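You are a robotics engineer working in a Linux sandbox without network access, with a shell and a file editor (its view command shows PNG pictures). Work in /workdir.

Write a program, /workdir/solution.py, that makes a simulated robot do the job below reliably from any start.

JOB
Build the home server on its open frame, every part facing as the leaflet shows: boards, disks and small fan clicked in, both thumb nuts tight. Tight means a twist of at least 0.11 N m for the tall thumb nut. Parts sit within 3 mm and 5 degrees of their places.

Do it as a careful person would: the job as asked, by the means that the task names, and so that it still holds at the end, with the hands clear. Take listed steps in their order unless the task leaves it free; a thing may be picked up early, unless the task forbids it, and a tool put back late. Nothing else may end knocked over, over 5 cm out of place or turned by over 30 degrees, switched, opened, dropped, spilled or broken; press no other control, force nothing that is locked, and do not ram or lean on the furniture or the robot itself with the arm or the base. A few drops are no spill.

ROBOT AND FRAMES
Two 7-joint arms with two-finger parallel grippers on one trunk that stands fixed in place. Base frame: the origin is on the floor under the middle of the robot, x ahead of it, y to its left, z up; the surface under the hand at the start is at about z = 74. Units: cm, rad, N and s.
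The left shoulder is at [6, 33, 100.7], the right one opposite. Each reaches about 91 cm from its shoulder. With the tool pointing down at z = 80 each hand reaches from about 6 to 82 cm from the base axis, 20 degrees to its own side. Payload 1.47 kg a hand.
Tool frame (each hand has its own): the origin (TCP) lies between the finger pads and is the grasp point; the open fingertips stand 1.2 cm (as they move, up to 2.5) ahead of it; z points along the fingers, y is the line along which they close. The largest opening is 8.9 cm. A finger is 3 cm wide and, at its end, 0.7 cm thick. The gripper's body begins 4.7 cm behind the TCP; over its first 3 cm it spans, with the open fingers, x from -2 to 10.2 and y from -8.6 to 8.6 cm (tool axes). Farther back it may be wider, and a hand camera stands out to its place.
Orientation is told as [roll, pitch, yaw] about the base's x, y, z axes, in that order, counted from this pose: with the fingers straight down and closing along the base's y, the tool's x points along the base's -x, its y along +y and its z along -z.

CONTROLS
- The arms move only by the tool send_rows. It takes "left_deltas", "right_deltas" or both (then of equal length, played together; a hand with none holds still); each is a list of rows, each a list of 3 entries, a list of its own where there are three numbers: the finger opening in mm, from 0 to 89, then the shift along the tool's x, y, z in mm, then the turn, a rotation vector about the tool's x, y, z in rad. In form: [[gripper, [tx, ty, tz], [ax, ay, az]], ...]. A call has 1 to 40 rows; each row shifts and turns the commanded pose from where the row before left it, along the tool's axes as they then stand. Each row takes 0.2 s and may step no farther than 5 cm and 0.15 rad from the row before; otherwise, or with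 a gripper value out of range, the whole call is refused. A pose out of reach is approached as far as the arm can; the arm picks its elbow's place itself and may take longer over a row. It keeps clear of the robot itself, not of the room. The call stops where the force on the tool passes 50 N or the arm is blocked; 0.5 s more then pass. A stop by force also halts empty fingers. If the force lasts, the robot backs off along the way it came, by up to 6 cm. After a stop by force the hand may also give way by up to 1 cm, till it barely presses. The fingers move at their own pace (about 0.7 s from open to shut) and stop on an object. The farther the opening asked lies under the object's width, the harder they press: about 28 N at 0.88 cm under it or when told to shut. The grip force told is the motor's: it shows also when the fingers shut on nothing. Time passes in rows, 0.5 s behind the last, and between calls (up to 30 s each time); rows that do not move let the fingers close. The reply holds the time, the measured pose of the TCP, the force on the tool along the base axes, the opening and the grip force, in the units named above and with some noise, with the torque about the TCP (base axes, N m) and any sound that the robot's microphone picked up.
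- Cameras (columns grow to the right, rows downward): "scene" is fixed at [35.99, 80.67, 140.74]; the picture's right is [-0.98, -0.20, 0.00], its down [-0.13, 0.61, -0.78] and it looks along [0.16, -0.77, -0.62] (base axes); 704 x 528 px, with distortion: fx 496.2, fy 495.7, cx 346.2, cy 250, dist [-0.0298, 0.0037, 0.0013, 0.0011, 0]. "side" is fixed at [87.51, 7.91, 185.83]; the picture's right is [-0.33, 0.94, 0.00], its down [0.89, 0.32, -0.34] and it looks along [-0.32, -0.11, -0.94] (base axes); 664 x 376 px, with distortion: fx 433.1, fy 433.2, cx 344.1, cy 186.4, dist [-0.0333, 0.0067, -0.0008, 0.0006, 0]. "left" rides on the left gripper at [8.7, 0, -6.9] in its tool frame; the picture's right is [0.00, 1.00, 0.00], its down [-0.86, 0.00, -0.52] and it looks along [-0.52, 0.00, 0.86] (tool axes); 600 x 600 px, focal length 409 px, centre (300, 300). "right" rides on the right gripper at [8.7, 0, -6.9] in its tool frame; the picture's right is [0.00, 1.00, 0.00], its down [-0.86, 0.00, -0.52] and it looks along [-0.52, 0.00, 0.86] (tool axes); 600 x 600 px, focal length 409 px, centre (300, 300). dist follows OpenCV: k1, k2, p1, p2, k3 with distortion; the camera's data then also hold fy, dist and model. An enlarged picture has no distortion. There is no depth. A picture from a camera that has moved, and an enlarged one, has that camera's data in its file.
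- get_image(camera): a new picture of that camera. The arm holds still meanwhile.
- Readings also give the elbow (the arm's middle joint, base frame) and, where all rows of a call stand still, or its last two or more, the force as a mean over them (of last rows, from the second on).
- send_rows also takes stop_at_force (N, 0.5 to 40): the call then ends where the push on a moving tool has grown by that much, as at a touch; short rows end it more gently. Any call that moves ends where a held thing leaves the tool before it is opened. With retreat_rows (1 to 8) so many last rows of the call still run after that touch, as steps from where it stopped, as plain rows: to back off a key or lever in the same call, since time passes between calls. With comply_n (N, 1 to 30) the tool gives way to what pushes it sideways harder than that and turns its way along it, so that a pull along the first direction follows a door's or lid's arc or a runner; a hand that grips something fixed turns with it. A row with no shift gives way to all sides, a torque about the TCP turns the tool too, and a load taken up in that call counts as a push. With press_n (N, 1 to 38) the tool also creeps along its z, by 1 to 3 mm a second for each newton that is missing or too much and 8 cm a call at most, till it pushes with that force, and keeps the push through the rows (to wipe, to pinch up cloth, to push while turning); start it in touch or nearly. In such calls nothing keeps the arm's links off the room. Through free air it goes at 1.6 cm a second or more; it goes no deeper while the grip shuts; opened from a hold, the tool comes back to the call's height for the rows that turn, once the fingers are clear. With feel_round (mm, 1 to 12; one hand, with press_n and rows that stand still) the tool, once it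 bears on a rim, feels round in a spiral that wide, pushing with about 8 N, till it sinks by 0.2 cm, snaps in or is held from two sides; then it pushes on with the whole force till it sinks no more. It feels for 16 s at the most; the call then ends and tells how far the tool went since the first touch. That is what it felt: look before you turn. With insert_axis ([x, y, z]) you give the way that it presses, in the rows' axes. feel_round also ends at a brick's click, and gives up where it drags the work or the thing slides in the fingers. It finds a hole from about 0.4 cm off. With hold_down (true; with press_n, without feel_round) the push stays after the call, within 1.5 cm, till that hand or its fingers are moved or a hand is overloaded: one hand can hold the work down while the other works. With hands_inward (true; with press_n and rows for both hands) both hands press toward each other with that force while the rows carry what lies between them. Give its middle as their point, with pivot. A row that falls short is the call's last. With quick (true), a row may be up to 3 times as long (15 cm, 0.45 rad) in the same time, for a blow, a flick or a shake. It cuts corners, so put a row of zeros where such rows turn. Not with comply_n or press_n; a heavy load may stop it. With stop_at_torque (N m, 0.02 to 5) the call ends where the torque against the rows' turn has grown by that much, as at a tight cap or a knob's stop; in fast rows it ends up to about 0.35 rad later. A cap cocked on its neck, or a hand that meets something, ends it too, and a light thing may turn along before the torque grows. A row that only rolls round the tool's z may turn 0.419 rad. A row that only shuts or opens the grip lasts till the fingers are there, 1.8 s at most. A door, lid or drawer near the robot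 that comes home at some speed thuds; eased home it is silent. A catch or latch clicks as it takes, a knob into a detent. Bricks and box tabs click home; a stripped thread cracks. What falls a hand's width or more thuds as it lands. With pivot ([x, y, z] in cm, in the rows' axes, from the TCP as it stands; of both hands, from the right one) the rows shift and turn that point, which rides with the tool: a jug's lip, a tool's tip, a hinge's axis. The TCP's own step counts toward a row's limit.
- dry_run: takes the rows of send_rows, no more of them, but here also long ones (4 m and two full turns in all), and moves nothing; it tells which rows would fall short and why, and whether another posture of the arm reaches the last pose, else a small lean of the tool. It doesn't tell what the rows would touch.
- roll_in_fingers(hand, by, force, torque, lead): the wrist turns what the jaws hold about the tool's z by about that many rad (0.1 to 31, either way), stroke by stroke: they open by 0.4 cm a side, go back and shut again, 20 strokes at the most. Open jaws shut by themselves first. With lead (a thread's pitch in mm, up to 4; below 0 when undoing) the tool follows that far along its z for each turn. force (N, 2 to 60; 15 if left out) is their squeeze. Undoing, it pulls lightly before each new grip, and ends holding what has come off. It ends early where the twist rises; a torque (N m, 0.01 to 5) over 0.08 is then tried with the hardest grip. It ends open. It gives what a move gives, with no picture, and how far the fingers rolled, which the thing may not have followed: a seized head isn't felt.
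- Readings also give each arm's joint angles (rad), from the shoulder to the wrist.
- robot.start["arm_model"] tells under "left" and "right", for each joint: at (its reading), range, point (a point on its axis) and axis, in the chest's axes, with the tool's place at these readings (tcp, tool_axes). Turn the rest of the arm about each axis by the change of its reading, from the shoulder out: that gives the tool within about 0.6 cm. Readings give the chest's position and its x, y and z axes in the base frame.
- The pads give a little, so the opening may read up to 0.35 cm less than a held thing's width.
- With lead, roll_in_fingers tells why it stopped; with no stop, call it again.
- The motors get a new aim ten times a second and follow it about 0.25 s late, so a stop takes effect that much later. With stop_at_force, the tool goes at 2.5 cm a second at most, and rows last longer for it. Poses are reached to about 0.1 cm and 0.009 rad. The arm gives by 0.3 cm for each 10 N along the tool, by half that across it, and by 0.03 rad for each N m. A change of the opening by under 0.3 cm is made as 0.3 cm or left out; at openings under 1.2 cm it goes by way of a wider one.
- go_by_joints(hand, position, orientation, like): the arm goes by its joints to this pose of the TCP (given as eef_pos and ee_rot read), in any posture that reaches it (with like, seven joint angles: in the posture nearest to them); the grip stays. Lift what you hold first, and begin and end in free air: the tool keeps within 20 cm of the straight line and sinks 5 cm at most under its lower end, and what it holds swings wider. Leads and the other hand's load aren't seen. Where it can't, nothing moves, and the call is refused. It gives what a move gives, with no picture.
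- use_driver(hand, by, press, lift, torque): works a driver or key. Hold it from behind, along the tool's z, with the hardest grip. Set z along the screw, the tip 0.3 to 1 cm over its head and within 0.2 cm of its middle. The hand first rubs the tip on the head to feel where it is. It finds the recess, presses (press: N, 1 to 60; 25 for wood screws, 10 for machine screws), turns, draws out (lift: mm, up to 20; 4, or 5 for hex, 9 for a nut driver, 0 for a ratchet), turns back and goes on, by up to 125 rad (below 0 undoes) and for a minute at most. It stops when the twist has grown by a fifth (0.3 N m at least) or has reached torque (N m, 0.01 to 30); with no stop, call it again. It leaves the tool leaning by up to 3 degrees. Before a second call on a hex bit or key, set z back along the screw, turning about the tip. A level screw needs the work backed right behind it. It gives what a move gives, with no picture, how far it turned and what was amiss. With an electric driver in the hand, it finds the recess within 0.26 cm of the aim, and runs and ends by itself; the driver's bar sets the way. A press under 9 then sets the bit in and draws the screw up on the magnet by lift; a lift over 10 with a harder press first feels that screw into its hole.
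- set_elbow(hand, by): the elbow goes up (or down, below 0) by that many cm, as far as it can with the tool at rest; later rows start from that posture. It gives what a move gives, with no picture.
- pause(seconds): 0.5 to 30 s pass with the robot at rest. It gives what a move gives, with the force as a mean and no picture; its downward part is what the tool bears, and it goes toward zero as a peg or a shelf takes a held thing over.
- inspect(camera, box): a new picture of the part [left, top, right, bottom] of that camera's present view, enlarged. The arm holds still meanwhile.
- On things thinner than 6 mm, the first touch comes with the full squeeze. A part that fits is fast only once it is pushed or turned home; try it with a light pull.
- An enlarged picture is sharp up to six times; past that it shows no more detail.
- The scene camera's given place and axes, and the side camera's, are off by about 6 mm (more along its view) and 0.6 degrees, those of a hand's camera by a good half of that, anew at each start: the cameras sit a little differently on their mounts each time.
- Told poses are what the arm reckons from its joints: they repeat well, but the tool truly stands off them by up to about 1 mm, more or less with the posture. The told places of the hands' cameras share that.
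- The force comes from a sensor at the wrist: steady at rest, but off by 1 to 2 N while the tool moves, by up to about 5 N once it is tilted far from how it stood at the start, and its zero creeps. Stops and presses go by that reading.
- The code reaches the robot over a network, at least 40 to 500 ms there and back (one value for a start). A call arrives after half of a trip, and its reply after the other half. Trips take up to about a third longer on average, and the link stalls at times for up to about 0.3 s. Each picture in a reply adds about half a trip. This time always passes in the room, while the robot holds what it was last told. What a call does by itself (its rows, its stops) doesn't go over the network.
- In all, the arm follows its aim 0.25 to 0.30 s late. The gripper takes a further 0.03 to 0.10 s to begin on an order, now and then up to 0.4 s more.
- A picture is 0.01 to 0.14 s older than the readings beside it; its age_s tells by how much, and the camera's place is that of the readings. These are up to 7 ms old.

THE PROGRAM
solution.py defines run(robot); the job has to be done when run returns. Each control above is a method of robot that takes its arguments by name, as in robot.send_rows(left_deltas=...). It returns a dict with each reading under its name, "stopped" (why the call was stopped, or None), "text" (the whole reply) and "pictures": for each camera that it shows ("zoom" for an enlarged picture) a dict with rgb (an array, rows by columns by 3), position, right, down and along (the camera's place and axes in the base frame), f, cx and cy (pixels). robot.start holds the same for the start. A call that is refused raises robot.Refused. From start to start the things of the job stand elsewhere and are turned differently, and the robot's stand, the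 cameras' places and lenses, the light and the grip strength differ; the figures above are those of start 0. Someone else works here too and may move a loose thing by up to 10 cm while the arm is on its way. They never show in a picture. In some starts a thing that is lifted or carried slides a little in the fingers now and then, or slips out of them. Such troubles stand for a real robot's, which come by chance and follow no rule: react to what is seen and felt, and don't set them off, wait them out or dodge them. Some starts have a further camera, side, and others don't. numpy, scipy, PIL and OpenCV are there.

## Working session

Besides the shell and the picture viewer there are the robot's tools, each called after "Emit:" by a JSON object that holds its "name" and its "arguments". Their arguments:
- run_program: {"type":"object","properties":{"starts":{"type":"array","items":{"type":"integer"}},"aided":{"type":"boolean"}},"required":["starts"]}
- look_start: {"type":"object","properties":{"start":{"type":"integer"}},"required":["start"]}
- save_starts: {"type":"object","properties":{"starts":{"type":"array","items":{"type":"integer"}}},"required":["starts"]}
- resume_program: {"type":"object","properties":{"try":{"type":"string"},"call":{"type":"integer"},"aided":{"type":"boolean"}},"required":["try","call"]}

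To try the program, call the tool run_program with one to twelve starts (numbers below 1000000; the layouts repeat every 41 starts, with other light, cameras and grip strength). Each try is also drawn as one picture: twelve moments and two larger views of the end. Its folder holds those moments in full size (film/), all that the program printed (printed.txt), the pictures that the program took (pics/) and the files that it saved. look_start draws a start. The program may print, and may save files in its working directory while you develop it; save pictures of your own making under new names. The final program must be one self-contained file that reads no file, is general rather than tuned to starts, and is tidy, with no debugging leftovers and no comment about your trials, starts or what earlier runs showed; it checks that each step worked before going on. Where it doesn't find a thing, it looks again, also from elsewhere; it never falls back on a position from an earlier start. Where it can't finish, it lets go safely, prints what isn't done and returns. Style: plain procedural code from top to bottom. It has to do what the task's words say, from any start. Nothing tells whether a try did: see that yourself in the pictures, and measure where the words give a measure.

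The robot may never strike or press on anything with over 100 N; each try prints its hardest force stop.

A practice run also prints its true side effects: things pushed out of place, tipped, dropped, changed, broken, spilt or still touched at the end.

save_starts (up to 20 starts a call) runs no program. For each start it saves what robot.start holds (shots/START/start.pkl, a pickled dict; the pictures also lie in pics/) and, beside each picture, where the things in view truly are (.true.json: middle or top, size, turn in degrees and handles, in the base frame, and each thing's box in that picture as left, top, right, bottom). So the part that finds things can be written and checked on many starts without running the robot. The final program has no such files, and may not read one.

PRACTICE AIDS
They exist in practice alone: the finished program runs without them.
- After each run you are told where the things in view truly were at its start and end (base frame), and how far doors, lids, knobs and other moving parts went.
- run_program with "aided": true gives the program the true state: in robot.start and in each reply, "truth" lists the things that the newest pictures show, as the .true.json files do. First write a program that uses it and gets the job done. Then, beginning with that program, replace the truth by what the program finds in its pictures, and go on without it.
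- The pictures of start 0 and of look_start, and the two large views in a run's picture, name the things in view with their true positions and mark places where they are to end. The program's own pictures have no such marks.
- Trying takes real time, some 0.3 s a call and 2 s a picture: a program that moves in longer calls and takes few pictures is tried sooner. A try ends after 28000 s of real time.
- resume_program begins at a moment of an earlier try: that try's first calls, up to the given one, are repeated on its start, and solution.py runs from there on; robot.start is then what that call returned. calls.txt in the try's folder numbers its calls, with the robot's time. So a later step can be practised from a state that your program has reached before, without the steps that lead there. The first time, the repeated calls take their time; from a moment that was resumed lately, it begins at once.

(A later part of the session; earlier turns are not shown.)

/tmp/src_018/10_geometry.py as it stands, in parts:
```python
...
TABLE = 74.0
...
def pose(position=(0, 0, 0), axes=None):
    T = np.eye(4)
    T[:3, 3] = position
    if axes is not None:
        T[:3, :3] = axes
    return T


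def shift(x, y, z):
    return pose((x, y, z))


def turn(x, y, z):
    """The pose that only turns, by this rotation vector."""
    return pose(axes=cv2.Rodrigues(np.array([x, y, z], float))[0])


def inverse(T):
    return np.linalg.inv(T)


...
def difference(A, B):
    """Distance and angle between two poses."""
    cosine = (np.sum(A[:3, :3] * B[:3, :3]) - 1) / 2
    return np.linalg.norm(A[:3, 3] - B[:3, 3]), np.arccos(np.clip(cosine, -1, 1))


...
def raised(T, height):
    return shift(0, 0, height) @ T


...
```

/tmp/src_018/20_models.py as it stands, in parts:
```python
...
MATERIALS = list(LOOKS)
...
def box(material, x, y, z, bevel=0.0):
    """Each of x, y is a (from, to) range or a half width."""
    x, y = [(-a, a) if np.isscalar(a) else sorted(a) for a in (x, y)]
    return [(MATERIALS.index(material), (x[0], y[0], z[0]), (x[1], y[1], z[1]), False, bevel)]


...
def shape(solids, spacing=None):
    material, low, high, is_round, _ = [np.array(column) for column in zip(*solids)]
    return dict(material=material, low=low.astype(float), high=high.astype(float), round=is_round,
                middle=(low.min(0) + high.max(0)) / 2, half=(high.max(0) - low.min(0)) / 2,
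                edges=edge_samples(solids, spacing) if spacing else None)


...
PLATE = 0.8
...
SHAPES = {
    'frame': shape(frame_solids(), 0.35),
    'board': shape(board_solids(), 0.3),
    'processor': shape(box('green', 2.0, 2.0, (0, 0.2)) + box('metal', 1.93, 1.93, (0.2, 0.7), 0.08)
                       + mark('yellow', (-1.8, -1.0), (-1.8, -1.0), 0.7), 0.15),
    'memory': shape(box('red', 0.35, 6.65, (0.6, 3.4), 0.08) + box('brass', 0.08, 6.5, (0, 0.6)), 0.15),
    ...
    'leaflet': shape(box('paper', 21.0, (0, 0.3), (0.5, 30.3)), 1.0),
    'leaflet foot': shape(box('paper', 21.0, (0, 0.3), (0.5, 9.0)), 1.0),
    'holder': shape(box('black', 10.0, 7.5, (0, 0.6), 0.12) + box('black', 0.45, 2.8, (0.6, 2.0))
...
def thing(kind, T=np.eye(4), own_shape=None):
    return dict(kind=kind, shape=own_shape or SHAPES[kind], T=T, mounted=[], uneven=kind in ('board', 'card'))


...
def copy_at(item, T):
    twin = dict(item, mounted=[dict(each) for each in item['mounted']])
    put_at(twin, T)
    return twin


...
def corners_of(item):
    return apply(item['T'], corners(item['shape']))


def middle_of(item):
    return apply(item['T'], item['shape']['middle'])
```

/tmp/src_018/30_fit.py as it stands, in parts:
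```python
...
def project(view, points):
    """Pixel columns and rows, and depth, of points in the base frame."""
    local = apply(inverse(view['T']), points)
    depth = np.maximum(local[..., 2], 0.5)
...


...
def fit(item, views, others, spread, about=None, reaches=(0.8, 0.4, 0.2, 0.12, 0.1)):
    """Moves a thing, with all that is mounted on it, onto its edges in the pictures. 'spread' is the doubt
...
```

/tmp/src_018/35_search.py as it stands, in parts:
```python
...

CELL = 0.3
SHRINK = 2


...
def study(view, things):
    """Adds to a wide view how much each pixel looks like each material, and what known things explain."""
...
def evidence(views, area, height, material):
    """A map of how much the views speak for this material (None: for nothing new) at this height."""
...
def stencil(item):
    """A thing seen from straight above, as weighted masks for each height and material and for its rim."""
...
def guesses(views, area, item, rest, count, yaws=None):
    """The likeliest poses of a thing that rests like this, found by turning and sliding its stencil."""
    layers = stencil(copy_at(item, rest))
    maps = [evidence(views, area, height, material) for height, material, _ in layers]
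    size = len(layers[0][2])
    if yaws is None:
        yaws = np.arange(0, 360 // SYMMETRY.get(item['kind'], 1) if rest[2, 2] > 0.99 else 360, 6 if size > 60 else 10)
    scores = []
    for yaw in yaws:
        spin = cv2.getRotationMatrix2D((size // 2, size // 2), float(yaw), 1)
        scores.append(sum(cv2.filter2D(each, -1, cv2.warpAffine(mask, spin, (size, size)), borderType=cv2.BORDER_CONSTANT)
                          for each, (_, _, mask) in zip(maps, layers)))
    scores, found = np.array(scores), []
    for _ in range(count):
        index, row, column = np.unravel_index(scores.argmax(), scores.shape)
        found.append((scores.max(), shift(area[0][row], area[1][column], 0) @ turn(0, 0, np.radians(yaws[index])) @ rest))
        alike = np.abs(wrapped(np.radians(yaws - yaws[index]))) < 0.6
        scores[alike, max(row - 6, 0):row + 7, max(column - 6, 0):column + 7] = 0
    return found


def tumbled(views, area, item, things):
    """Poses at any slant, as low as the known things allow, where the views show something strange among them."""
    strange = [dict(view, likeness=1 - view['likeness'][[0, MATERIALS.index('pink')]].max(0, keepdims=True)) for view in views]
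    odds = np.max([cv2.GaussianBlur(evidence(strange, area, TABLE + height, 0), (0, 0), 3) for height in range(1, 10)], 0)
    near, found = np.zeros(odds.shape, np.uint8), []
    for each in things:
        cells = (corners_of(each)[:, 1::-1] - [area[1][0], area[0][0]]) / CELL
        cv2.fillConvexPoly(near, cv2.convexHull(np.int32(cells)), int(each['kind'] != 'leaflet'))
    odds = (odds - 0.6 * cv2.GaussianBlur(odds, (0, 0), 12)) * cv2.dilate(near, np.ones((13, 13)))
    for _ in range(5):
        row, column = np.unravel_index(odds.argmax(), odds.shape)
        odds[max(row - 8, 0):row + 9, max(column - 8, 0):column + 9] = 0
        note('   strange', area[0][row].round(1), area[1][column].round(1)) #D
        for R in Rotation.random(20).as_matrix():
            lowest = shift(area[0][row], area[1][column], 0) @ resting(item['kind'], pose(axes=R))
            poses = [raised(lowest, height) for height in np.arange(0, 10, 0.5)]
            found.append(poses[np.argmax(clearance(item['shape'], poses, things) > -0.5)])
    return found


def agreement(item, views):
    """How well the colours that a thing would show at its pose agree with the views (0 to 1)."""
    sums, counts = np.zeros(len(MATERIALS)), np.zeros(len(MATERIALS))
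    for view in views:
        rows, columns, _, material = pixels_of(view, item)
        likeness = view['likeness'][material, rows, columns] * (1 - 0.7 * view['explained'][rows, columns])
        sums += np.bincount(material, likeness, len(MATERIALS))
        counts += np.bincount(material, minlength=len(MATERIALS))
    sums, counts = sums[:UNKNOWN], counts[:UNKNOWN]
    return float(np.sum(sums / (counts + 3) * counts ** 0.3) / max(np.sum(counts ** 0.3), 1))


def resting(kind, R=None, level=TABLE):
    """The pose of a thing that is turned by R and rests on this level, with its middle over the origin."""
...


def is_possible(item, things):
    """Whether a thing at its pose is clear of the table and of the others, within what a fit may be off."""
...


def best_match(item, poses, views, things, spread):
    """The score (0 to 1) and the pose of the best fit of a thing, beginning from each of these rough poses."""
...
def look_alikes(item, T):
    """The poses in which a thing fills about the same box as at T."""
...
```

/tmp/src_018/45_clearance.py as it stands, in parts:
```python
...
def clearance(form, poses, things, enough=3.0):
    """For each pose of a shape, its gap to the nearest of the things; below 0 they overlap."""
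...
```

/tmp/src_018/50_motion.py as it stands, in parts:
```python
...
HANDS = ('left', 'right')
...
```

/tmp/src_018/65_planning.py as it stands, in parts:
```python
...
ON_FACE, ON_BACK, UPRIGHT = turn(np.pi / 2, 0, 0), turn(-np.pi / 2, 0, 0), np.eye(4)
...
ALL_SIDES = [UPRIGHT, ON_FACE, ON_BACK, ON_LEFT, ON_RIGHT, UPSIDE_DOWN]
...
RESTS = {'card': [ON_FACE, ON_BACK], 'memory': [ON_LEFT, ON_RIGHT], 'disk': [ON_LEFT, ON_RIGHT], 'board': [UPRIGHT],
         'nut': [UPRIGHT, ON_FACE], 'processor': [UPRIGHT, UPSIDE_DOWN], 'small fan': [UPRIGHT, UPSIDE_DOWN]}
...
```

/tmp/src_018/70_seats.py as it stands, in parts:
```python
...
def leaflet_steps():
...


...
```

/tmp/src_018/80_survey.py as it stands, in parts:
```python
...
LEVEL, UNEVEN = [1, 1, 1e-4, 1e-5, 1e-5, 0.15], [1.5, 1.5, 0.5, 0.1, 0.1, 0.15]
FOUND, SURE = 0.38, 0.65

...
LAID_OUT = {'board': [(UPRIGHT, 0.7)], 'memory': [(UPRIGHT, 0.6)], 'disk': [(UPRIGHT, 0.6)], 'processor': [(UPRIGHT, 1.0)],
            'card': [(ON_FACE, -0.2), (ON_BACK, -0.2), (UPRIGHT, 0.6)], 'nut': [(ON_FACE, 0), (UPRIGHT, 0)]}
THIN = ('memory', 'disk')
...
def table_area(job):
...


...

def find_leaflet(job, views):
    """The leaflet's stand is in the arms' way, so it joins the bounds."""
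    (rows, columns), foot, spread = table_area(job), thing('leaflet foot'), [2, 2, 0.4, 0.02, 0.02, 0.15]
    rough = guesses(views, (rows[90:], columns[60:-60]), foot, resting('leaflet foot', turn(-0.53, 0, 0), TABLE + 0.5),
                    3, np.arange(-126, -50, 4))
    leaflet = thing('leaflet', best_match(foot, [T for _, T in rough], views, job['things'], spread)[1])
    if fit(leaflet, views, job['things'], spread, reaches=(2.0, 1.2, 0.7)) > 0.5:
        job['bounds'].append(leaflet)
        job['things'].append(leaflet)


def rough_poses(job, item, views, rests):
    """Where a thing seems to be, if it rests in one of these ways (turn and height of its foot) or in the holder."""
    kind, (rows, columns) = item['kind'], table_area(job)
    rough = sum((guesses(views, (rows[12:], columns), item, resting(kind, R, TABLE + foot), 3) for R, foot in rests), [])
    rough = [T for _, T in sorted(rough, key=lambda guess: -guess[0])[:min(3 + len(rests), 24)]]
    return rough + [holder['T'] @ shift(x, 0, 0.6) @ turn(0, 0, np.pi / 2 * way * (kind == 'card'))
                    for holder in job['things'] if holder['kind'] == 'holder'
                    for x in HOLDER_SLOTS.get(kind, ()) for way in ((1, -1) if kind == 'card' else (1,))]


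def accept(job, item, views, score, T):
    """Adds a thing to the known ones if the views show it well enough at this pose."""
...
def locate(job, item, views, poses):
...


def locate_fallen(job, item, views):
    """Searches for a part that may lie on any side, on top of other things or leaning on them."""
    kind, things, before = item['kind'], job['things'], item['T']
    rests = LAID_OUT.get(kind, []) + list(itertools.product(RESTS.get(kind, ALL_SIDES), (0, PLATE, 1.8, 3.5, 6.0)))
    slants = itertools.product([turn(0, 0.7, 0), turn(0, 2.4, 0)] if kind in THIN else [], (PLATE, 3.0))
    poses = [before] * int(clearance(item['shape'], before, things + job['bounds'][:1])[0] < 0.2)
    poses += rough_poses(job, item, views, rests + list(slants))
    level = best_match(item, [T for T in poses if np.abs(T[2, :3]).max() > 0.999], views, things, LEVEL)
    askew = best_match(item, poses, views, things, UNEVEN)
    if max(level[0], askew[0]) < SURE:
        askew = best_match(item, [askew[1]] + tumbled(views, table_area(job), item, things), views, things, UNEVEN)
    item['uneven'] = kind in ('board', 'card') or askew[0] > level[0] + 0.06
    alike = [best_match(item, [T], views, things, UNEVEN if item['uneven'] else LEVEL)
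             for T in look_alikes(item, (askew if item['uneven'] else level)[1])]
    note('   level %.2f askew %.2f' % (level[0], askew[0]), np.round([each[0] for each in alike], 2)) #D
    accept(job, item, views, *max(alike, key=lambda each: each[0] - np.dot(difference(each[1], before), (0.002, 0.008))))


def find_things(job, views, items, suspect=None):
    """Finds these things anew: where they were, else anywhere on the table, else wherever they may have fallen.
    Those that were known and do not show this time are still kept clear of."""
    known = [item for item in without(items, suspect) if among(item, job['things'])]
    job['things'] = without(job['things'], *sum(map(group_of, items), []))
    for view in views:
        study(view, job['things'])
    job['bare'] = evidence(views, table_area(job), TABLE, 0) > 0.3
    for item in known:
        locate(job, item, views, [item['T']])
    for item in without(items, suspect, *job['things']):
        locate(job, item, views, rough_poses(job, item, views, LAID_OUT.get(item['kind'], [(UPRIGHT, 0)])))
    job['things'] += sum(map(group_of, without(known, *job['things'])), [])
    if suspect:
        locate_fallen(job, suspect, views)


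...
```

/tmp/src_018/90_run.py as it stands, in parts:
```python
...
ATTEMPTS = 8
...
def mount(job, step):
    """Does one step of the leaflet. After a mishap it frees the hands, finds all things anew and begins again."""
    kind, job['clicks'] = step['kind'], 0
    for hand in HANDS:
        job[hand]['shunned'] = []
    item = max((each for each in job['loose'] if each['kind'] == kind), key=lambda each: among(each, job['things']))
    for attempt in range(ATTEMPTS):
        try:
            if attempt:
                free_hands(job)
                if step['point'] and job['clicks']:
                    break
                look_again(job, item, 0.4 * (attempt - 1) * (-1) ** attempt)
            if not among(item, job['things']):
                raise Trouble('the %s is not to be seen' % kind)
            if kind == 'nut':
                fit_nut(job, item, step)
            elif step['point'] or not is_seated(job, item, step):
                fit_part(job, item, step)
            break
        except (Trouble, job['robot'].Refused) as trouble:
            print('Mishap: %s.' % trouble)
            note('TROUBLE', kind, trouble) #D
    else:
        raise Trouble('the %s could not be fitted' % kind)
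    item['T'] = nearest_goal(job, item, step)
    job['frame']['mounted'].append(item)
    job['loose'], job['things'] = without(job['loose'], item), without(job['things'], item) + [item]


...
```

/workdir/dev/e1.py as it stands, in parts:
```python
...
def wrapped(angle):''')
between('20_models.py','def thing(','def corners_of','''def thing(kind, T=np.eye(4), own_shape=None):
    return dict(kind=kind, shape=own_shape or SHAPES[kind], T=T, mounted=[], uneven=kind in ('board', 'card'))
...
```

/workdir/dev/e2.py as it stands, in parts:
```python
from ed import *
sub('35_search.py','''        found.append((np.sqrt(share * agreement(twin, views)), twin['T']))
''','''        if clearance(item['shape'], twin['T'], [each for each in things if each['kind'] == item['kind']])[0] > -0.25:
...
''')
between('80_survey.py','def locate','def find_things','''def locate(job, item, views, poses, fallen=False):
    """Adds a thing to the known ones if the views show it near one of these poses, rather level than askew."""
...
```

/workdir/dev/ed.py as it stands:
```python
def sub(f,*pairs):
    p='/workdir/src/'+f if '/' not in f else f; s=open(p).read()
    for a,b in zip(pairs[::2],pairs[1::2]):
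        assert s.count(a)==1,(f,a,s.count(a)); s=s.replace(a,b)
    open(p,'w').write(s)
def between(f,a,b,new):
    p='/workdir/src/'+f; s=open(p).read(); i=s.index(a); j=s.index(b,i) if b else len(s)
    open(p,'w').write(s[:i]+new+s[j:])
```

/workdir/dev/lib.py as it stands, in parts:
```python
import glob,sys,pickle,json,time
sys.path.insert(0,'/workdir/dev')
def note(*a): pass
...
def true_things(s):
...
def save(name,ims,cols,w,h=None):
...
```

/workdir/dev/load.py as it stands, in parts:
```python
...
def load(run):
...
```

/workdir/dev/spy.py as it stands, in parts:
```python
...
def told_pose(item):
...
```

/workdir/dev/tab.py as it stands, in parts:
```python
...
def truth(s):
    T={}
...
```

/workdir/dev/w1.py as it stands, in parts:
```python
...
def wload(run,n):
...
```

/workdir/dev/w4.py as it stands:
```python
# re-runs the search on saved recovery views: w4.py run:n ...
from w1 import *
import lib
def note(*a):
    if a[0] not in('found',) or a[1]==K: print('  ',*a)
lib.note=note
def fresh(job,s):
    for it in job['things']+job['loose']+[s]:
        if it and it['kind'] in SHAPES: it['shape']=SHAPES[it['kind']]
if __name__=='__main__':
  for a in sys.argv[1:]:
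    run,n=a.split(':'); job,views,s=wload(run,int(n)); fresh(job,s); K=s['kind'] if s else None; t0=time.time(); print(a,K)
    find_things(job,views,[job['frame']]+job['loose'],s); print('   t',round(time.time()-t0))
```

```bash
cd /workdir && cat > /tmp/e.py <<'E'
import sys; sys.path.insert(0,'/workdir/dev')
from ed import *
between('35_search.py','def tumbled(','def agreement(','''def strange_places(views, area, things):
    """Places on or beside the known things where the views show something that is none of them."""
    strange = [dict(view, likeness=1 - view['likeness'][[0, MATERIALS.index('pink')]].max(0, keepdims=True)) for view in views]
    odds = np.max([cv2.GaussianBlur(evidence(strange, area, TABLE + height, 0), (0, 0), 3) for height in range(1, 10)], 0)
    near, found = np.zeros(odds.shape, np.uint8), []
    for each in things:
        cells = (corners_of(each)[:, 1::-1] - [area[1][0], area[0][0]]) / CELL
        cv2.fillConvexPoly(near, cv2.convexHull(np.int32(cells)), int(each['kind'] != 'leaflet'))
    odds = (odds - 0.6 * cv2.GaussianBlur(odds, (0, 0), 12)) * cv2.dilate(near, np.ones((13, 13)))
    for _ in range(5):
        row, column = np.unravel_index(odds.argmax(), odds.shape)
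        odds[max(row - 8, 0):row + 9, max(column - 8, 0):column + 9] = 0
        found.append(shift(area[0][row], area[1][column], 0))
    return found


def settled(item, T, things):
    """The pose straight under or over T in which a thing is as low as the table and the known things allow."""
    lowest = raised(T, TABLE - corners_of(copy_at(item, T))[:, 2].min())
    poses = [raised(lowest, height) for height in np.arange(0, 10, 0.5)]
    return poses[np.argmax(clearance(item['shape'], poses, things) > -0.5)]


def tumbled(item, T, things, angle):
    """Poses in which a thing may rest at the place of T, turned from it at random by about this angle."""
    about = pose(middle_of(copy_at(item, T)))
    return [settled(item, about @ turn(*spin) @ inverse(about) @ T, things) for spin in np.random.normal(0, angle, (20, 3))]


''')
between('80_survey.py','def find_leaflet(','def rough_poses(','''def find_leaflet(job, views):
    """The leaflet's stand is in the arms' way, so it joins the bounds."""
    (rows, columns), foot, spread = table_area(job), thing('leaflet foot'), [2, 2, 0.4, 0.02, 0.02, 0.15]
    rough = guesses(views, (rows[90:], columns[60:-60]), foot, resting('leaflet foot', turn(-0.53, 0, 0), TABLE + 0.5),
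                    3, np.arange(-126, -50, 4))
    score, T = best_match(foot, [T for _, T in rough], views, job['things'], spread)
    if score > FOUND:
        leaflet = thing('leaflet', T)
        fit(leaflet, views, job['things'], spread, reaches=(2.0, 1.2, 0.7))
        leaflet['shape'] = SHAPES['leaflet stand']
        job['bounds'].append(leaflet)
        job['things'].append(leaflet)


''')
between('80_survey.py','def locate_fallen(','def find_things(','''def locate_fallen(job, item, views):
    """Searches for a part that may lie on any side, on top of other things, leaning on them or in its seat."""
    kind, things, before = item['kind'], job['things'], item['T']
    rests = LAID_OUT.get(kind, []) + list(itertools.product(RESTS.get(kind, ALL_SIDES), (0, PLATE, 1.8, 3.5, 6.0)))
    slants = itertools.product([turn(0, 0.7, 0), turn(0, 2.4, 0)] if kind in THIN else [], (PLATE, 3.0))
    touching = clearance(item['shape'], before, things + job['bounds'][:1])[0] < 0.2
    poses = [before if touching else settled(item, before, things), raised(job['frame']['T'] @ item['seat'], 0.2)]
    poses += rough_poses(job, item, views, rests + list(slants))
    level = best_match(item, [T for T in poses if np.abs(T[2, :3]).max() > 0.999], views, things, LEVEL)
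    askew = best_match(item, poses, views, things, UNEVEN)
    if max(level[0], askew[0]) < SURE:
        places = [before] + [place @ resting(kind) for place in strange_places(views, table_area(job), things)]
        askew = best_match(item, sum((tumbled(item, T, things, 2.0) for T in places), [askew[1]]), views, things, UNEVEN)
        for angle in (0.6, 0.3):
            note('   round', round(askew[0], 2), told_pose(copy_at(item, askew[1]))) #D
            askew = best_match(item, [askew[1]] + tumbled(item, askew[1], things, angle), views, things, UNEVEN)
    item['uneven'] = kind in ('board', 'card') or askew[0] > level[0] + 0.06
    alike = [best_match(item, [T], views, things, UNEVEN if item['uneven'] else LEVEL)
             for T in look_alikes(item, (askew if item['uneven'] else level)[1])]
    note('   level %.2f askew %.2f' % (level[0], askew[0]), np.round([each[0] for each in alike], 2)) #D
    accept(job, item, views, *max(alike, key=lambda each: each[0] - np.dot(difference(each[1], before), (0.002, 0.008))))


''')
sub('20_models.py',"""    'leaflet foot':""","""    'leaflet stand': shape(box('paper', 21.0, (0, 0.3), (0.5, 30.3)) + box('unknown', 22.0, (0.3, 12.0), (0.5, 27.0))),
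    'leaflet foot':""")
sub('90_run.py',"""    for attempt in range(ATTEMPTS):""","""    item['seat'] = step['seat']
    for attempt in range(ATTEMPTS):""")
E
python3 /tmp/e.py; cat > dev/w5.py <<'E'
# re-finds and plans on saved recovery views: w5.py run:n ...
from w4 import *
import lib
def prep(a,quiet=True):
    run,n=a.split(':'); job,views,s=wload(run,int(n)); fresh(job,s); job['now']={h+'_gripper_width':8.9 for h in HANDS}
    lib.note=(lambda *a:None) if quiet else (lambda *a: print('  ',*a) if a[0] not in('found','MISSED') or a[1]==s['kind'] else 0)
    for t in job['things']:
        if t['kind']=='leaflet': t['shape']=SHAPES['leaflet stand']
    if not any(t['kind']=='leaflet' for t in job['things']):
        for v in views: study(v,[job['frame']])
        find_leaflet(job,views)
    steps=[x for x in leaflet_steps() if x['kind']==s['kind']]
    step=steps[min(len([m for m in job['frame']['mounted'] if m['kind']==s['kind']]),len(steps)-1)]; s['seat']=step['seat']
    word={'board':'motherboard','small fan':'orange','large fan':'case fan'}.get(s['kind'],s['kind'])
    if not quiet: print(a,s['kind'],[(t['centre'],t['yaw'],t['tilt']) for t in job.get('truth',[]) if word in t['name']])
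    find_things(job,views,[job['frame']]+job['loose'],s)
    return job,views,s,step
def tile(views,p,r,n=5,size=300):
    ims=[]
    for i,v in list(enumerate(views))[::-1]:
        px,d=project(v,np.array(p,float)); s=min(int(r*v['f']/d),290)
        if np.all(px>0) and np.all(px<600) and len(ims)<n:
            im=np.pad(v['rgb'],((300,300),(300,300),(0,0))); x,y=px.astype(int)+300
            ims.append((str(i),cv2.resize(im[y-s:y+s,x-s:x+s],(size,size),interpolation=cv2.INTER_CUBIC)))
    return ims+[('',np.zeros((size,size,3),np.uint8))]*(n-len(ims))
if __name__=='__main__':
    for a in sys.argv[1:]:
        t0=time.time(); prep(a,False); print('   t',round(time.time()-t0),flush=True)
E
export OMP_NUM_THREADS=1; (python3 dev/w5.py 018_start0:136 018_start11:523 018_start21:715 018_start21:753 > /tmp/o1 2>&1 &  python3 dev/w5.py 018_start9:475 018_start9:508 018_start19:511 018_start21:131 >/tmp/o2 2>&1; wait); cat /tmp/o1 /tmp/o2
```

```text
018_start0:136 processor [([60.7, 2.0, 76.5], -96.0, 0)]
      round 0.53 [80.468 33.198 74.537] yaw 92.2 tilt 3.4
      round 0.54 [80.393 33.261 74.83 ] yaw 94.1 tilt 8.2
      level 0.53 askew 0.54 [0.39 0.39 0.51 0.53 0.51 0.51 0.39 0.39]
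   found processor 0.51 [80.577 33.171 74.355] yaw -90.7 tilt 0.0 False
   t 51
018_start11:523 nut [([49.0, 18.2, 80.0], -34.0, 0), ([46.1, 33.0, 74.8], 79.0, 89)]
   found nut 0.76 [46.044 33.038 74.82 ] yaw 79.7 tilt 90.0 False
      round 0.49 [49.009 18.263 80.094] yaw -93.4 tilt 0.5
      round 0.49 [49.009 18.263 80.094] yaw -93.4 tilt 0.5
      level 0.46 askew 0.49 [0.35 0.35 0.46 0.46 0.46 0.46 0.35 0.35]
   found nut 0.46 [49.027 18.273 79.84 ] yaw -93.4 tilt 0.0 False
   t 55
018_start21:715 large fan [([52.3, -31.8, 78.0], -120.0, 90), ([69.3, 11.3, 77.7], -94.0, 45)]
   found large fan 0.75 [ 52.179 -31.804  78.   ] yaw 59.5 tilt 0.0 False
      round 0.61 [69.383 11.264 77.613] yaw 86.6 tilt 44.2
      round 0.62 [69.378 11.263 77.61 ] yaw 86.7 tilt 44.0
      level 0.34 askew 0.62 [0.61 0.61 0.61 0.61 0.61 0.61 0.61 0.61]
   found large fan 0.61 [69.372 11.265 77.6  ] yaw 86.7 tilt 43.9 True
   t 75
018_start21:753 large fan [([52.3, -31.8, 78.0], -120.0, 90), ([69.3, 11.3, 77.7], -94.0, 45)]
   found large fan 0.8 [ 52.205 -31.826  78.   ] yaw 59.3 tilt 0.0 False
      round 0.61 [69.363 11.257 77.58 ] yaw 86.6 tilt 44.0
      round 0.6 [69.349 11.257 77.562] yaw 86.6 tilt 43.7
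      level 0.33 askew 0.61 [0.6 0.6 0.6 0.6 0.6 0.6 0.6 0.6]
   found large fan 0.6 [69.348 11.257 77.562] yaw 86.6 tilt 43.7 True
   t 70
018_start9:475 nut [([57.0, 8.4, 78.0], -123.0, 32), ([64.1, 27.7, 74.8], 51.0, 89)]
   found nut 0.7 [64.283 27.641 74.82 ] yaw 51.5 tilt 90.0 False
      round 0.42 [57.096  8.435 78.008] yaw -178.2 tilt 31.6
      round 0.43 [57.099  8.422 78.04 ] yaw -178.4 tilt 31.6
      level 0.41 askew 0.43 [0.   0.   0.32 0.32 0.32 0.32 0.   0.  ]
   MISSED nut 0.32 [63.106  1.283 75.62 ] yaw -116.1 tilt 90.0 False
   t 55
018_start9:508 nut [([57.0, 8.4, 78.0], -123.0, 32), ([64.1, 27.7, 74.8], 51.0, 89)]
   found nut 0.72 [64.266 27.617 74.82 ] yaw 52.0 tilt 90.0 False
      round 0.44 [57.106  8.415 78.035] yaw -106.0 tilt 31.0
      round 0.44 [57.107  8.417 78.042] yaw -106.1 tilt 31.1
      level 0.29 askew 0.44 [0.31 0.31 0.44 0.44 0.44 0.44 0.31 0.31]
   found nut 0.44 [57.111  8.417 78.048] yaw -100.6 tilt 31.2 True
   t 54
018_start19:511 nut [([75.5, 27.8, 74.8], -7.0, 89), ([10.4, 32.1, 0.8], -161.0, 88)]
   found nut 0.72 [75.615 27.704 74.82 ] yaw -6.6 tilt 90.0 False
      round 0.4 [ 34.87  -12.943  83.765] yaw -0.5 tilt 10.6
      round 0.43 [ 35.218 -12.979  75.909] yaw 38.2 tilt 17.0
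      level 0.36 askew 0.43 [0.38 0.38 0.41 0.41 0.41 0.41 0.38 0.38]
   found nut 0.41 [ 35.208 -12.951  75.936] yaw -27.5 tilt 17.1 True
   t 49
018_start21:131 processor [([50.9, 15.6, 76.9], 63.0, 19)]
      round 0.6 [50.943 15.694 77.047] yaw 63.2 tilt 22.0
      round 0.61 [50.937 15.682 77.026] yaw 62.9 tilt 18.3
      level 0.47 askew 0.63 [0.18 0.18 0.53 0.61 0.51 0.51 0.18 0.18]
   found processor 0.61 [50.942 15.695 77.049] yaw 63.3 tilt 21.8 True
   t 62
```

```bash
cd /workdir && cat > /tmp/a.py <<'E'
import sys; sys.path.insert(0,'/workdir/dev')
from w5 import *
lib.locate_fallen=lambda *a:0
for a in sys.argv[1:]:
    job,views,s,step=prep(a)
    for h in (0,0.2):
      for spin in (0,1):
        tw=copy_at(s,raised(job['frame']['T']@s['seat']@turn(0,0,spin*np.pi/2),h))
        sh=fit(tw,views,job['things'],UNEVEN,reaches=(1.6,1,.6,.4))
        print(a,h,spin,round(sh,2),round(agreement(tw,views),2),is_possible(tw,job['things']),told_pose(tw))
    tw=copy_at(s,shift(80.577,33.171,74)); print([ (t['kind'],clearance(s['shape'],tw['T'],[t])) for t in job['things'] if t['kind']=='leaflet'])
E
python3 /tmp/a.py 018_start0:136 018_start21:131 018_start17:132
```

```text
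018_start0:136 0 0 0.93 0.26 True [60.74   2.033 76.489] yaw -96.4 tilt 1.8
018_start0:136 0 1 0.94 0.15 True [60.746  2.035 76.478] yaw -6.6 tilt 2.3
018_start0:136 0.2 0 0.93 0.26 True [60.74   2.033 76.491] yaw -96.4 tilt 1.8
018_start0:136 0.2 1 0.95 0.15 True [60.745  2.035 76.478] yaw -6.6 tilt 2.3
[]
018_start21:131 0 0 0.55 0.16 False [55.262 12.248 75.784] yaw -94.0 tilt 11.7
018_start21:131 0 1 0.48 0.13 True [55.306 12.927 75.895] yaw -3.2 tilt 6.4
018_start21:131 0.2 0 0.55 0.14 False [55.268 12.251 75.826] yaw -93.8 tilt 9.6
018_start21:131 0.2 1 0.49 0.13 True [55.297 12.93  75.862] yaw -3.0 tilt 8.5
[('leaflet', array([-5.017]))]
018_start17:132 0 0 0.83 0.14 True [57.844  1.907 75.901] yaw -85.2 tilt 5.8
018_start17:132 0 1 0.86 0.14 True [57.836  1.907 75.886] yaw 5.1 tilt 6.7
018_start17:132 0.2 0 0.71 0.15 True [57.855  1.895 75.889] yaw -85.0 tilt 5.8
018_start17:132 0.2 1 0.83 0.14 True [57.837  1.903 75.907] yaw 5.2 tilt 5.7
[('leaflet', array([-4.273]))]
```

```bash
cd /workdir && cat > /tmp/a.py <<'E'
import sys; sys.path.insert(0,'/workdir/dev')
from w5 import *
print([(t['name'],t['centre']) for t in truth(0) if 'nut' in t['name']])
done=set()
for d in sorted(glob.glob('runs/01[4-8]_start*')):
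    cs=sorted(glob.glob(d+'/c[0-9]*.pkl')); s=int(d.split('start')[1])
    if not cs or s in done: continue
    job=pickle.load(open(cs[0],'rb'))
    L=[t for t in job['things'] if t['kind']=='leaflet']
    if not L: continue
    done.add(s); L[0]['shape']=SHAPES['leaflet stand']
    g=sorted((round(float(clearance(t['shape'],t['T'],L,9)[0]),1),t['kind']) for t in true_things(s))
    print(s,g[:3])
E
python3 /tmp/a.py; grep "nut" runs/018_start0/log.txt | head
```

```text
[('tall thumb nut', [36.3, 21.6, 74.8]), ('tall thumb nut', [42.6, 2.4, 74.8])]
0 [(6.0, 'frame'), (7.0, 'board'), (9.0, 'card')]
10 [(4.0, 'frame'), (8.0, 'board'), (9.0, 'card')]
13 [(4.0, 'board'), (4.0, 'frame'), (9.0, 'card')]
16 [(6.0, 'board'), (7.0, 'frame'), (9.0, 'card')]
2 [(4.0, 'frame'), (9.0, 'board'), (9.0, 'card')]
20 [(5.0, 'frame'), (7.0, 'board'), (9.0, 'card')]
26 [(3.0, 'board'), (9.0, 'card'), (9.0, 'cooler')]
3 [(2.0, 'board'), (4.0, 'frame'), (6.0, 'power supply')]
4 [(6.0, 'frame'), (7.0, 'board'), (9.0, 'card')]
5 [(4.0, 'board'), (7.0, 'frame'), (9.0, 'card')]
7 [(5.0, 'power supply'), (6.0, 'board'), (8.0, 'frame')]
8 [(3.0, 'frame'), (6.0, 'board'), (9.0, 'card')]
12 [(3.0, 'board'), (9.0, 'card'), (9.0, 'cooler')]
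18 [(6.0, 'nut'), (7.0, 'board'), (9.0, 'card')]
23 [(6.0, 'power supply'), (7.0, 'board'), (9.0, 'card')]
1 [(2.0, 'board'), (7.0, 'frame'), (9.0, 'card')]
11 [(2.0, 'frame'), (9.0, 'board'), (9.0, 'card')]
14 [(5.0, 'frame'), (6.0, 'board'), (9.0, 'card')]
15 [(7.0, 'frame'), (9.0, 'board'), (9.0, 'card')]
19 [(2.0, 'nut'), (3.0, 'board'), (5.0, 'frame')]
21 [(3.0, 'frame'), (8.0, 'board'), (9.0, 'card')]
22 [(3.0, 'frame'), (7.0, 'board'), (9.0, 'card')]
6 [(3.0, 'board'), (8.0, 'frame'), (9.0, 'card')]
9 [(9.0, 'board'), (9.0, 'card'), (9.0, 'cooler')]
50 102 found nut 0.67 [42.71  2.25 74.82] yaw -58.4 tilt 90.0 False
50 102 found nut 0.72 [80.38 -1.07 74.82] yaw 175.1 tilt 90.0 False
136 290 found nut 0.65 [42.69  2.32 74.82] yaw -57.4 tilt 90.0 False
136 290 found nut 0.68 [80.39 -0.91 74.82] yaw 175.8 tilt 90.0 False
182 417 found nut 0.65 [42.67  2.32 74.82] yaw -56.7 tilt 90.0 False
182 417 found nut 0.6 [81.42 -0.68 74.82] yaw -173.8 tilt 90.0 False
219 516 found nut 0.63 [42.72  2.25 74.82] yaw -60.1 tilt 90.0 False
219 516 found nut 0.74 [81.71 -0.28 74.82] yaw 168.9 tilt 90.0 False
403 880 found nut 0.69 [42.71  2.29 74.82] yaw -58.2 tilt 90.0 False
403 880 found nut 0.7 [82.35 -0.   74.82] yaw 166.7 tilt 90.0 False
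```

```bash
cd /workdir && cat > /tmp/e.py <<'E'
import sys; sys.path.insert(0,'/workdir/dev')
from ed import *
sub('20_models.py',"box('unknown', 22.0, (0.3, 12.0), (0.5, 27.0))","box('unknown', 22.3, (0.3, 12.0), (0, 27.0))")
sub('80_survey.py',"""    poses = [before if touching else settled(item, before, things), raised(job['frame']['T'] @ item['seat'], 0.2)]
    poses += rough_poses(job, item, views, rests + list(slants))
""","""    poses = [before if touching else settled(item, before, things), job['frame']['T'] @ item['seat']]
    poses += rough_poses(job, item, views, rests + list(slants))
""","""    item['uneven'] = kind in ('board', 'card') or askew[0] > level[0] + 0.06
""","""    margin = 0.06 * (difference(level[1], askew[1])[0] < 5)
    item['uneven'] = kind in ('board', 'card') or askew[0] > level[0] + margin
""")
E
python3 /tmp/e.py; cat > dev/w6.py <<'E'
# first survey again: true scores and the best false score of each kind
from w4 import *
import lib
for d in sys.argv[1:]:
    n=int(sorted(glob.glob(f'/workdir/runs/{d}/w[0-9]*.pkl'),key=lambda f:int(f.split('/w')[-1][:-4]))[0].split('/w')[-1][:-4]); s=int(d.split('start')[1])
    job,views,_=wload(d,n); fresh(job,None); job['things']=[job['frame']]; job['bounds']=job['bounds'][:3]
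    for v in views: study(v,job['things'])
    find_leaflet(job,views); out=[]; W=true_things(s)
    def note(*a):
        if a[0] in('found','MISSED'):
            p=np.array(a[3].split(']')[0][1:].split(),float); e=min(np.linalg.norm((middle_of(w)-p)[:2]) for w in W if w['kind']==a[1])
            out.append('%s %.2f%s'%(a[1][:4],a[2],'' if e<1.5 else '@%.0f,%.0f'%tuple(p[:2])))
    lib.note=note; find_things(job,views,job['loose']); out.append('|')
    for k in('nut','processor','small fan','card','large fan'):
        it=thing(k); locate(dict(job,things=list(job['things'])),it,[dict(v,depth=v['depth'].copy()) for v in views],rough_poses(job,it,views,LAID_OUT.get(k,[(UPRIGHT,0)])))
    i=out.index('|'); print(d,len(job['bounds']),'min',min(out[:i],key=lambda o:float(o.split()[1][:4])),[o for o in out[:i] if '@' in o],*out[i-2:],flush=True)
E
export OMP_NUM_THREADS=1; cd runs; A=$(ls -d 017_start*); B=$(ls -d 018_start*); cd ..; (python3 dev/w6.py $A > /tmp/o1 2>&1 &  python3 dev/w6.py $B >/tmp/o2 2>&1; wait); cat /tmp/o1 /tmp/o2
```

```text
Traceback (most recent call last):
  File "/workdir/dev/w6.py", line 13, in <module>
    lib.note=note; find_things(job,views,job['loose']); out.append('|')
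                   ~~~~~~~~~~~^^^^^^^^^^^^^^^^^^^^^^^^
  File "/workdir/src/80_survey.py", line 157, in find_things
    locate(job, item, views, rough_poses(job, item, views, LAID_OUT.get(item['kind'], [(UPRIGHT, 0)])))
    ~~~~~~^^^^^^^^^^^^^^^^^^^^^^^^^^^^^^^^^^^^^^^^^^^^^^^^^^^^^^^^^^^^^^^^^^^^^^^^^^^^^^^^^^^^^^^^^^^^^
  File "/workdir/src/80_survey.py", line 119, in locate
    accept(job, item, views, *best_match(item, poses, views, job['things'], UNEVEN if item['uneven'] else LEVEL))
    ~~~~~~^^^^^^^^^^^^^^^^^^^^^^^^^^^^^^^^^^^^^^^^^^^^^^^^^^^^^^^^^^^^^^^^^^^^^^^^^^^^^^^^^^^^^^^^^^^^^^^^^^^^^^^
  File "/workdir/src/80_survey.py", line 110, in accept
    note('found' if score > FOUND else 'MISSED', item['kind'], round(score, 2), told_pose(copy_at(item, T)), item['uneven']) #D
    ~~~~^^^^^^^^^^^^^^^^^^^^^^^^^^^^^^^^^^^^^^^^^^^^^^^^^^^^^^^^^^^^^^^^^^^^^^^^^^^^^^^^^^^^^^^^^^^^^^^^^^^^^^^^^^^^^^^^^^^^
  File "/workdir/dev/w6.py", line 11, in note
    p=np.array(a[3].split(']')[0][1:].split(),float); e=min(np.linalg.norm((middle_of(w)-p)[:2]) for w in W if w['kind']==a[1])
                                                        ~~~^^^^^^^^^^^^^^^^^^^^^^^^^^^^^^^^^^^^^^^^^^^^^^^^^^^^^^^^^^^^^^^^^^^^
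ValueError: min() iterable argument is empty
018_start0 4 min disk 0.51 [] nut 0.76 nut 0.67 | nut 0.47@74,-70 proc 0.32@65,26 smal 0.00@0,0 card 0.22@54,-30 larg 0.26@69,58
018_start1 4 min disk 0.52 [] nut 0.73 nut 0.63 | nut 0.43@35,10 proc 0.29@67,43 smal 0.00@0,0 card 0.16@47,-23 larg 0.30@78,72
018_start11 4 min disk 0.57 [] nut 0.80 nut 0.74 | nut 0.65@26,11 proc 0.18@62,23 smal 0.00@0,0 card 0.16@36,-18 larg 0.33@71,75
018_start14 4 min disk 0.57 [] nut 0.73 nut 0.66 | nut 0.51@52,-55 proc 0.14@78,20 smal 0.00@0,0 card 0.17@43,-29 larg 0.34@45,-26
018_start15 4 min disk 0.54 [] nut 0.74 nut 0.72 | nut 0.42@31,16 proc 0.23@46,25 smal 0.00@0,0 card 0.18@44,-27 larg 0.34@76,73
018_start17 4 min disk 0.55 [] nut 0.79 nut 0.74 | nut 0.41@30,11 proc 0.34@75,-71 smal 0.00@0,0 card 0.13@34,-5 larg 0.34@71,59
018_start19 4 min disk 0.56 [] nut 0.75 nut 0.71 | nut 0.37@35,30 proc 0.22@53,25 smal 0.00@0,0 card 0.16@47,-22 larg 0.25@78,72
018_start2 4 min disk 0.54 [] nut 0.76 nut 0.76 | nut 0.51@104,60 proc 0.38@71,-71 smal 0.00@0,0 card 0.15@43,-4 larg 0.12@45,28
018_start21 4 min disk 0.50 [] nut 0.75 nut 0.69 | nut 0.51@26,64 proc 0.42@29,71 smal 0.00@0,0 card 0.19@51,-31 larg 0.33@72,70
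018_start22 4 min disk 0.60 [] nut 0.74 nut 0.71 | nut 0.47@30,10 proc 0.43@30,11 smal 0.00@0,0 card 0.16@43,-19 larg 0.27@87,-50
018_start6 4 min disk 0.57 [] nut 0.75 nut 0.72 | nut 0.42@31,-33 proc 0.18@67,23 smal 0.00@0,0 card 0.18@36,-24 larg 0.26@74,71
018_start9 4 min disk 0.53 [] nut 0.77 nut 0.70 | nut 0.49@35,15 proc 0.20@59,39 smal 0.00@0,0 card 0.16@40,7 larg 0.29@78,68
```

```bash
cd /workdir && cat > /tmp/e.py <<'E'
import sys; sys.path.insert(0,'/workdir/dev')
from ed import *
sub('35_search.py','''    """The likeliest poses of a thing that rests like this, found by turning and sliding its stencil."""''',
'''    """The likeliest poses of a thing that rests like this, found by turning and sliding its stencil.
    The area's rim, where the table's edges are, is left out."""''',
"""    scores, found = np.array(scores), []
""","""    scores, found = np.array(scores) * np.pad(np.ones(np.subtract(maps[0].shape, 2 * RIM)), RIM), []
""","""CELL = 0.3
""","""CELL = 0.3
RIM = 17
""")
sub('/workdir/dev/w6.py',"for w in W if w['kind']==a[1])","for w in [*[w for w in W if w['kind']==a[1]]] or W)")
E
python3 /tmp/e.py; export OMP_NUM_THREADS=1; cd runs; A=$(ls -d 017_start*); B=$(ls -d 018_start*); cd ..; (timeout 560 python3 dev/w6.py $A > /tmp/o1 2>&1 &  timeout 560 python3 dev/w6.py $B >/tmp/o2 2>&1; wait); cat /tmp/o1 /tmp/o2
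```

```text
017_start10 4 min disk 0.54 ['hold 0.70@52,-25'] nut 0.77 nut 0.73 | nut 0.28@79,4 proc 0.17@78,9 smal 0.00@0,0 card 0.17@43,-27 larg 0.33@45,-26
017_start12 4 min disk 0.56 [] nut 0.74 nut 0.71 | nut 0.29@33,10 proc 0.14@49,-4 smal 0.00@0,0 card 0.23@32,6 larg 0.28@50,72
017_start13 4 min card 0.42 [] nut 0.75 nut 0.69 | nut 0.21@62,-64 proc 0.18@78,11 smal 0.00@0,0 card 0.15@44,-2 larg 0.17@45,-30
017_start16 4 min disk 0.55 [] nut 0.74 nut 0.67 | nut 0.24@101,64 proc 0.21@64,30 smal 0.00@0,0 card 0.17@43,27 larg 0.22@45,-31
017_start18 4 min disk 0.55 [] nut 0.77 nut 0.71 | nut 0.20@42,2 proc 0.34@73,44 smal 0.00@0,0 card 0.19@52,-27 larg 0.16@45,-28
017_start20 4 min card 0.40 [] nut 0.75 nut 0.75 | nut 0.22@34,-29 proc 0.16@53,-13 smal 0.00@0,0 card 0.17@34,-33 larg 0.32@71,63
017_start23 4 min disk 0.57 [] nut 0.77 nut 0.70 | nut 0.31@52,-8 proc 0.26@68,39 smal 0.00@0,0 card 0.17@52,-31 larg 0.26@77,68
017_start3 4 min cool 0.55 ['hold 0.70@39,-21'] nut 0.74 nut 0.73 | nut 0.65@86,18 proc 0.21@53,54 smal 0.00@0,0 card 0.14@38,-21 larg 0.25@47,71
017_start4 4 min disk 0.56 [] nut 0.75 nut 0.70 | nut 0.32@79,8 proc 0.21@79,14 smal 0.00@0,0 card 0.25@43,-10 larg 0.00@0,0
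018_start0 4 min disk 0.51 [] nut 0.76 nut 0.67 | nut 0.23@76,-69 proc 0.32@65,26 smal 0.00@0,0 card 0.22@54,-30 larg 0.00@0,0
018_start1 4 min disk 0.52 [] nut 0.73 nut 0.63 | nut 0.30@36,-0 proc 0.29@67,43 smal 0.00@0,0 card 0.16@47,-23 larg 0.30@78,72
018_start11 4 min disk 0.57 [] nut 0.80 nut 0.74 | nut 0.25@29,-10 proc 0.18@62,23 smal 0.00@0,0 card 0.16@36,-18 larg 0.43@74,79
018_start14 4 min disk 0.57 [] nut 0.73 nut 0.66 | nut 0.17@102,72 proc 0.14@78,20 smal 0.00@0,0 card 0.17@44,-29 larg 0.34@45,-26
018_start15 4 min disk 0.54 [] nut 0.74 nut 0.72 | nut 0.73@91,18 proc 0.23@46,25 smal 0.00@0,0 card 0.18@44,-27 larg 0.34@76,73
018_start17 4 min disk 0.55 [] nut 0.79 nut 0.74 | nut 0.11@34,-67 proc 0.19@62,41 smal 0.00@0,0 card 0.13@34,-5 larg 0.26@68,58
018_start19 4 min disk 0.56 [] nut 0.75 nut 0.71 | nut 0.30@52,-4 proc 0.22@53,25 smal 0.00@0,0 card 0.16@47,-22 larg 0.25@78,72
018_start2 4 min disk 0.54 [] nut 0.76 nut 0.76 | nut 0.22@65,-68 proc 0.17@75,6 smal 0.00@0,0 card 0.15@44,-5 larg 0.12@45,28
018_start21 4 min disk 0.50 [] nut 0.75 nut 0.69 | nut 0.41@64,11 proc 0.19@64,18 smal 0.00@0,0 card 0.19@51,-31 larg 0.25@69,67
```

```bash
cd /workdir && cat > /tmp/e.py <<'E'
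import sys; sys.path.insert(0,'/workdir/dev')
from ed import *
sub('20_models.py',"box('unknown', 22.3, (0.3, 12.0), (0, 27.0))","box('unknown', 22.5, (0.3, 24.0), (0, 27.0))")
sub('80_survey.py',"FOUND, SURE = 0.38, 0.65","FOUND, SURE = 0.34, 0.65")
E
python3 /tmp/e.py; cat > /tmp/a.py <<'E'
import sys; sys.path.insert(0,'/workdir/dev')
from w5 import *
ims=[]
for run,p,r in (('017_start3',(82,20,76),16),('018_start15',(88,20,76),16),('017_start20',None,8)):
    n=int(sorted(glob.glob(f'runs/{run}/w[0-9]*.pkl'),key=lambda f:int(f.split('/w')[-1][:-4]))[0].split('/w')[-1][:-4])
    job,views,s=wload(run,n)
    if p is None: p=[t['centre'] for t in truth(20) if 'card' in t['name']][0]
    ims+=tile(views,p,r)
save('a',ims,5,300)
E
python3 /tmp/a.py; export OMP_NUM_THREADS=1; (python3 dev/w6.py 017_start3 018_start15 018_start11 > /tmp/o1 2>&1 &  python3 dev/w6.py 018_start22 018_start6 018_start9 >/tmp/o2 2>&1; wait); cat /tmp/o1 /tmp/o2
```

```text
017_start3 4 min cool 0.55 ['hold 0.70@39,-21'] nut 0.74 nut 0.73 | nut 0.24@29,38 proc 0.21@53,54 smal 0.00@0,0 card 0.14@38,-21 larg 0.25@47,71
018_start15 4 min disk 0.54 [] nut 0.74 nut 0.72 | nut 0.31@66,23 proc 0.23@46,25 smal 0.00@0,0 card 0.18@44,-27 larg 0.34@76,73
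018_start11 4 min disk 0.57 [] nut 0.80 nut 0.74 | nut 0.25@29,-10 proc 0.18@62,23 smal 0.00@0,0 card 0.16@36,-18 larg 0.43@74,79
018_start22 4 min disk 0.60 [] nut 0.74 nut 0.71 | nut 0.22@47,24 proc 0.17@64,25 smal 0.00@0,0 card 0.16@43,-19 larg 0.30@75,76
018_start6 4 min disk 0.57 [] nut 0.75 nut 0.72 | nut 0.19@35,-21 proc 0.18@67,23 smal 0.00@0,0 card 0.18@36,-24 larg 0.26@74,71
018_start9 4 min disk 0.53 [] nut 0.77 nut 0.70 | nut 0.28@37,-0 proc 0.20@59,39 smal 0.00@0,0 card 0.16@40,7 larg 0.29@78,68
```

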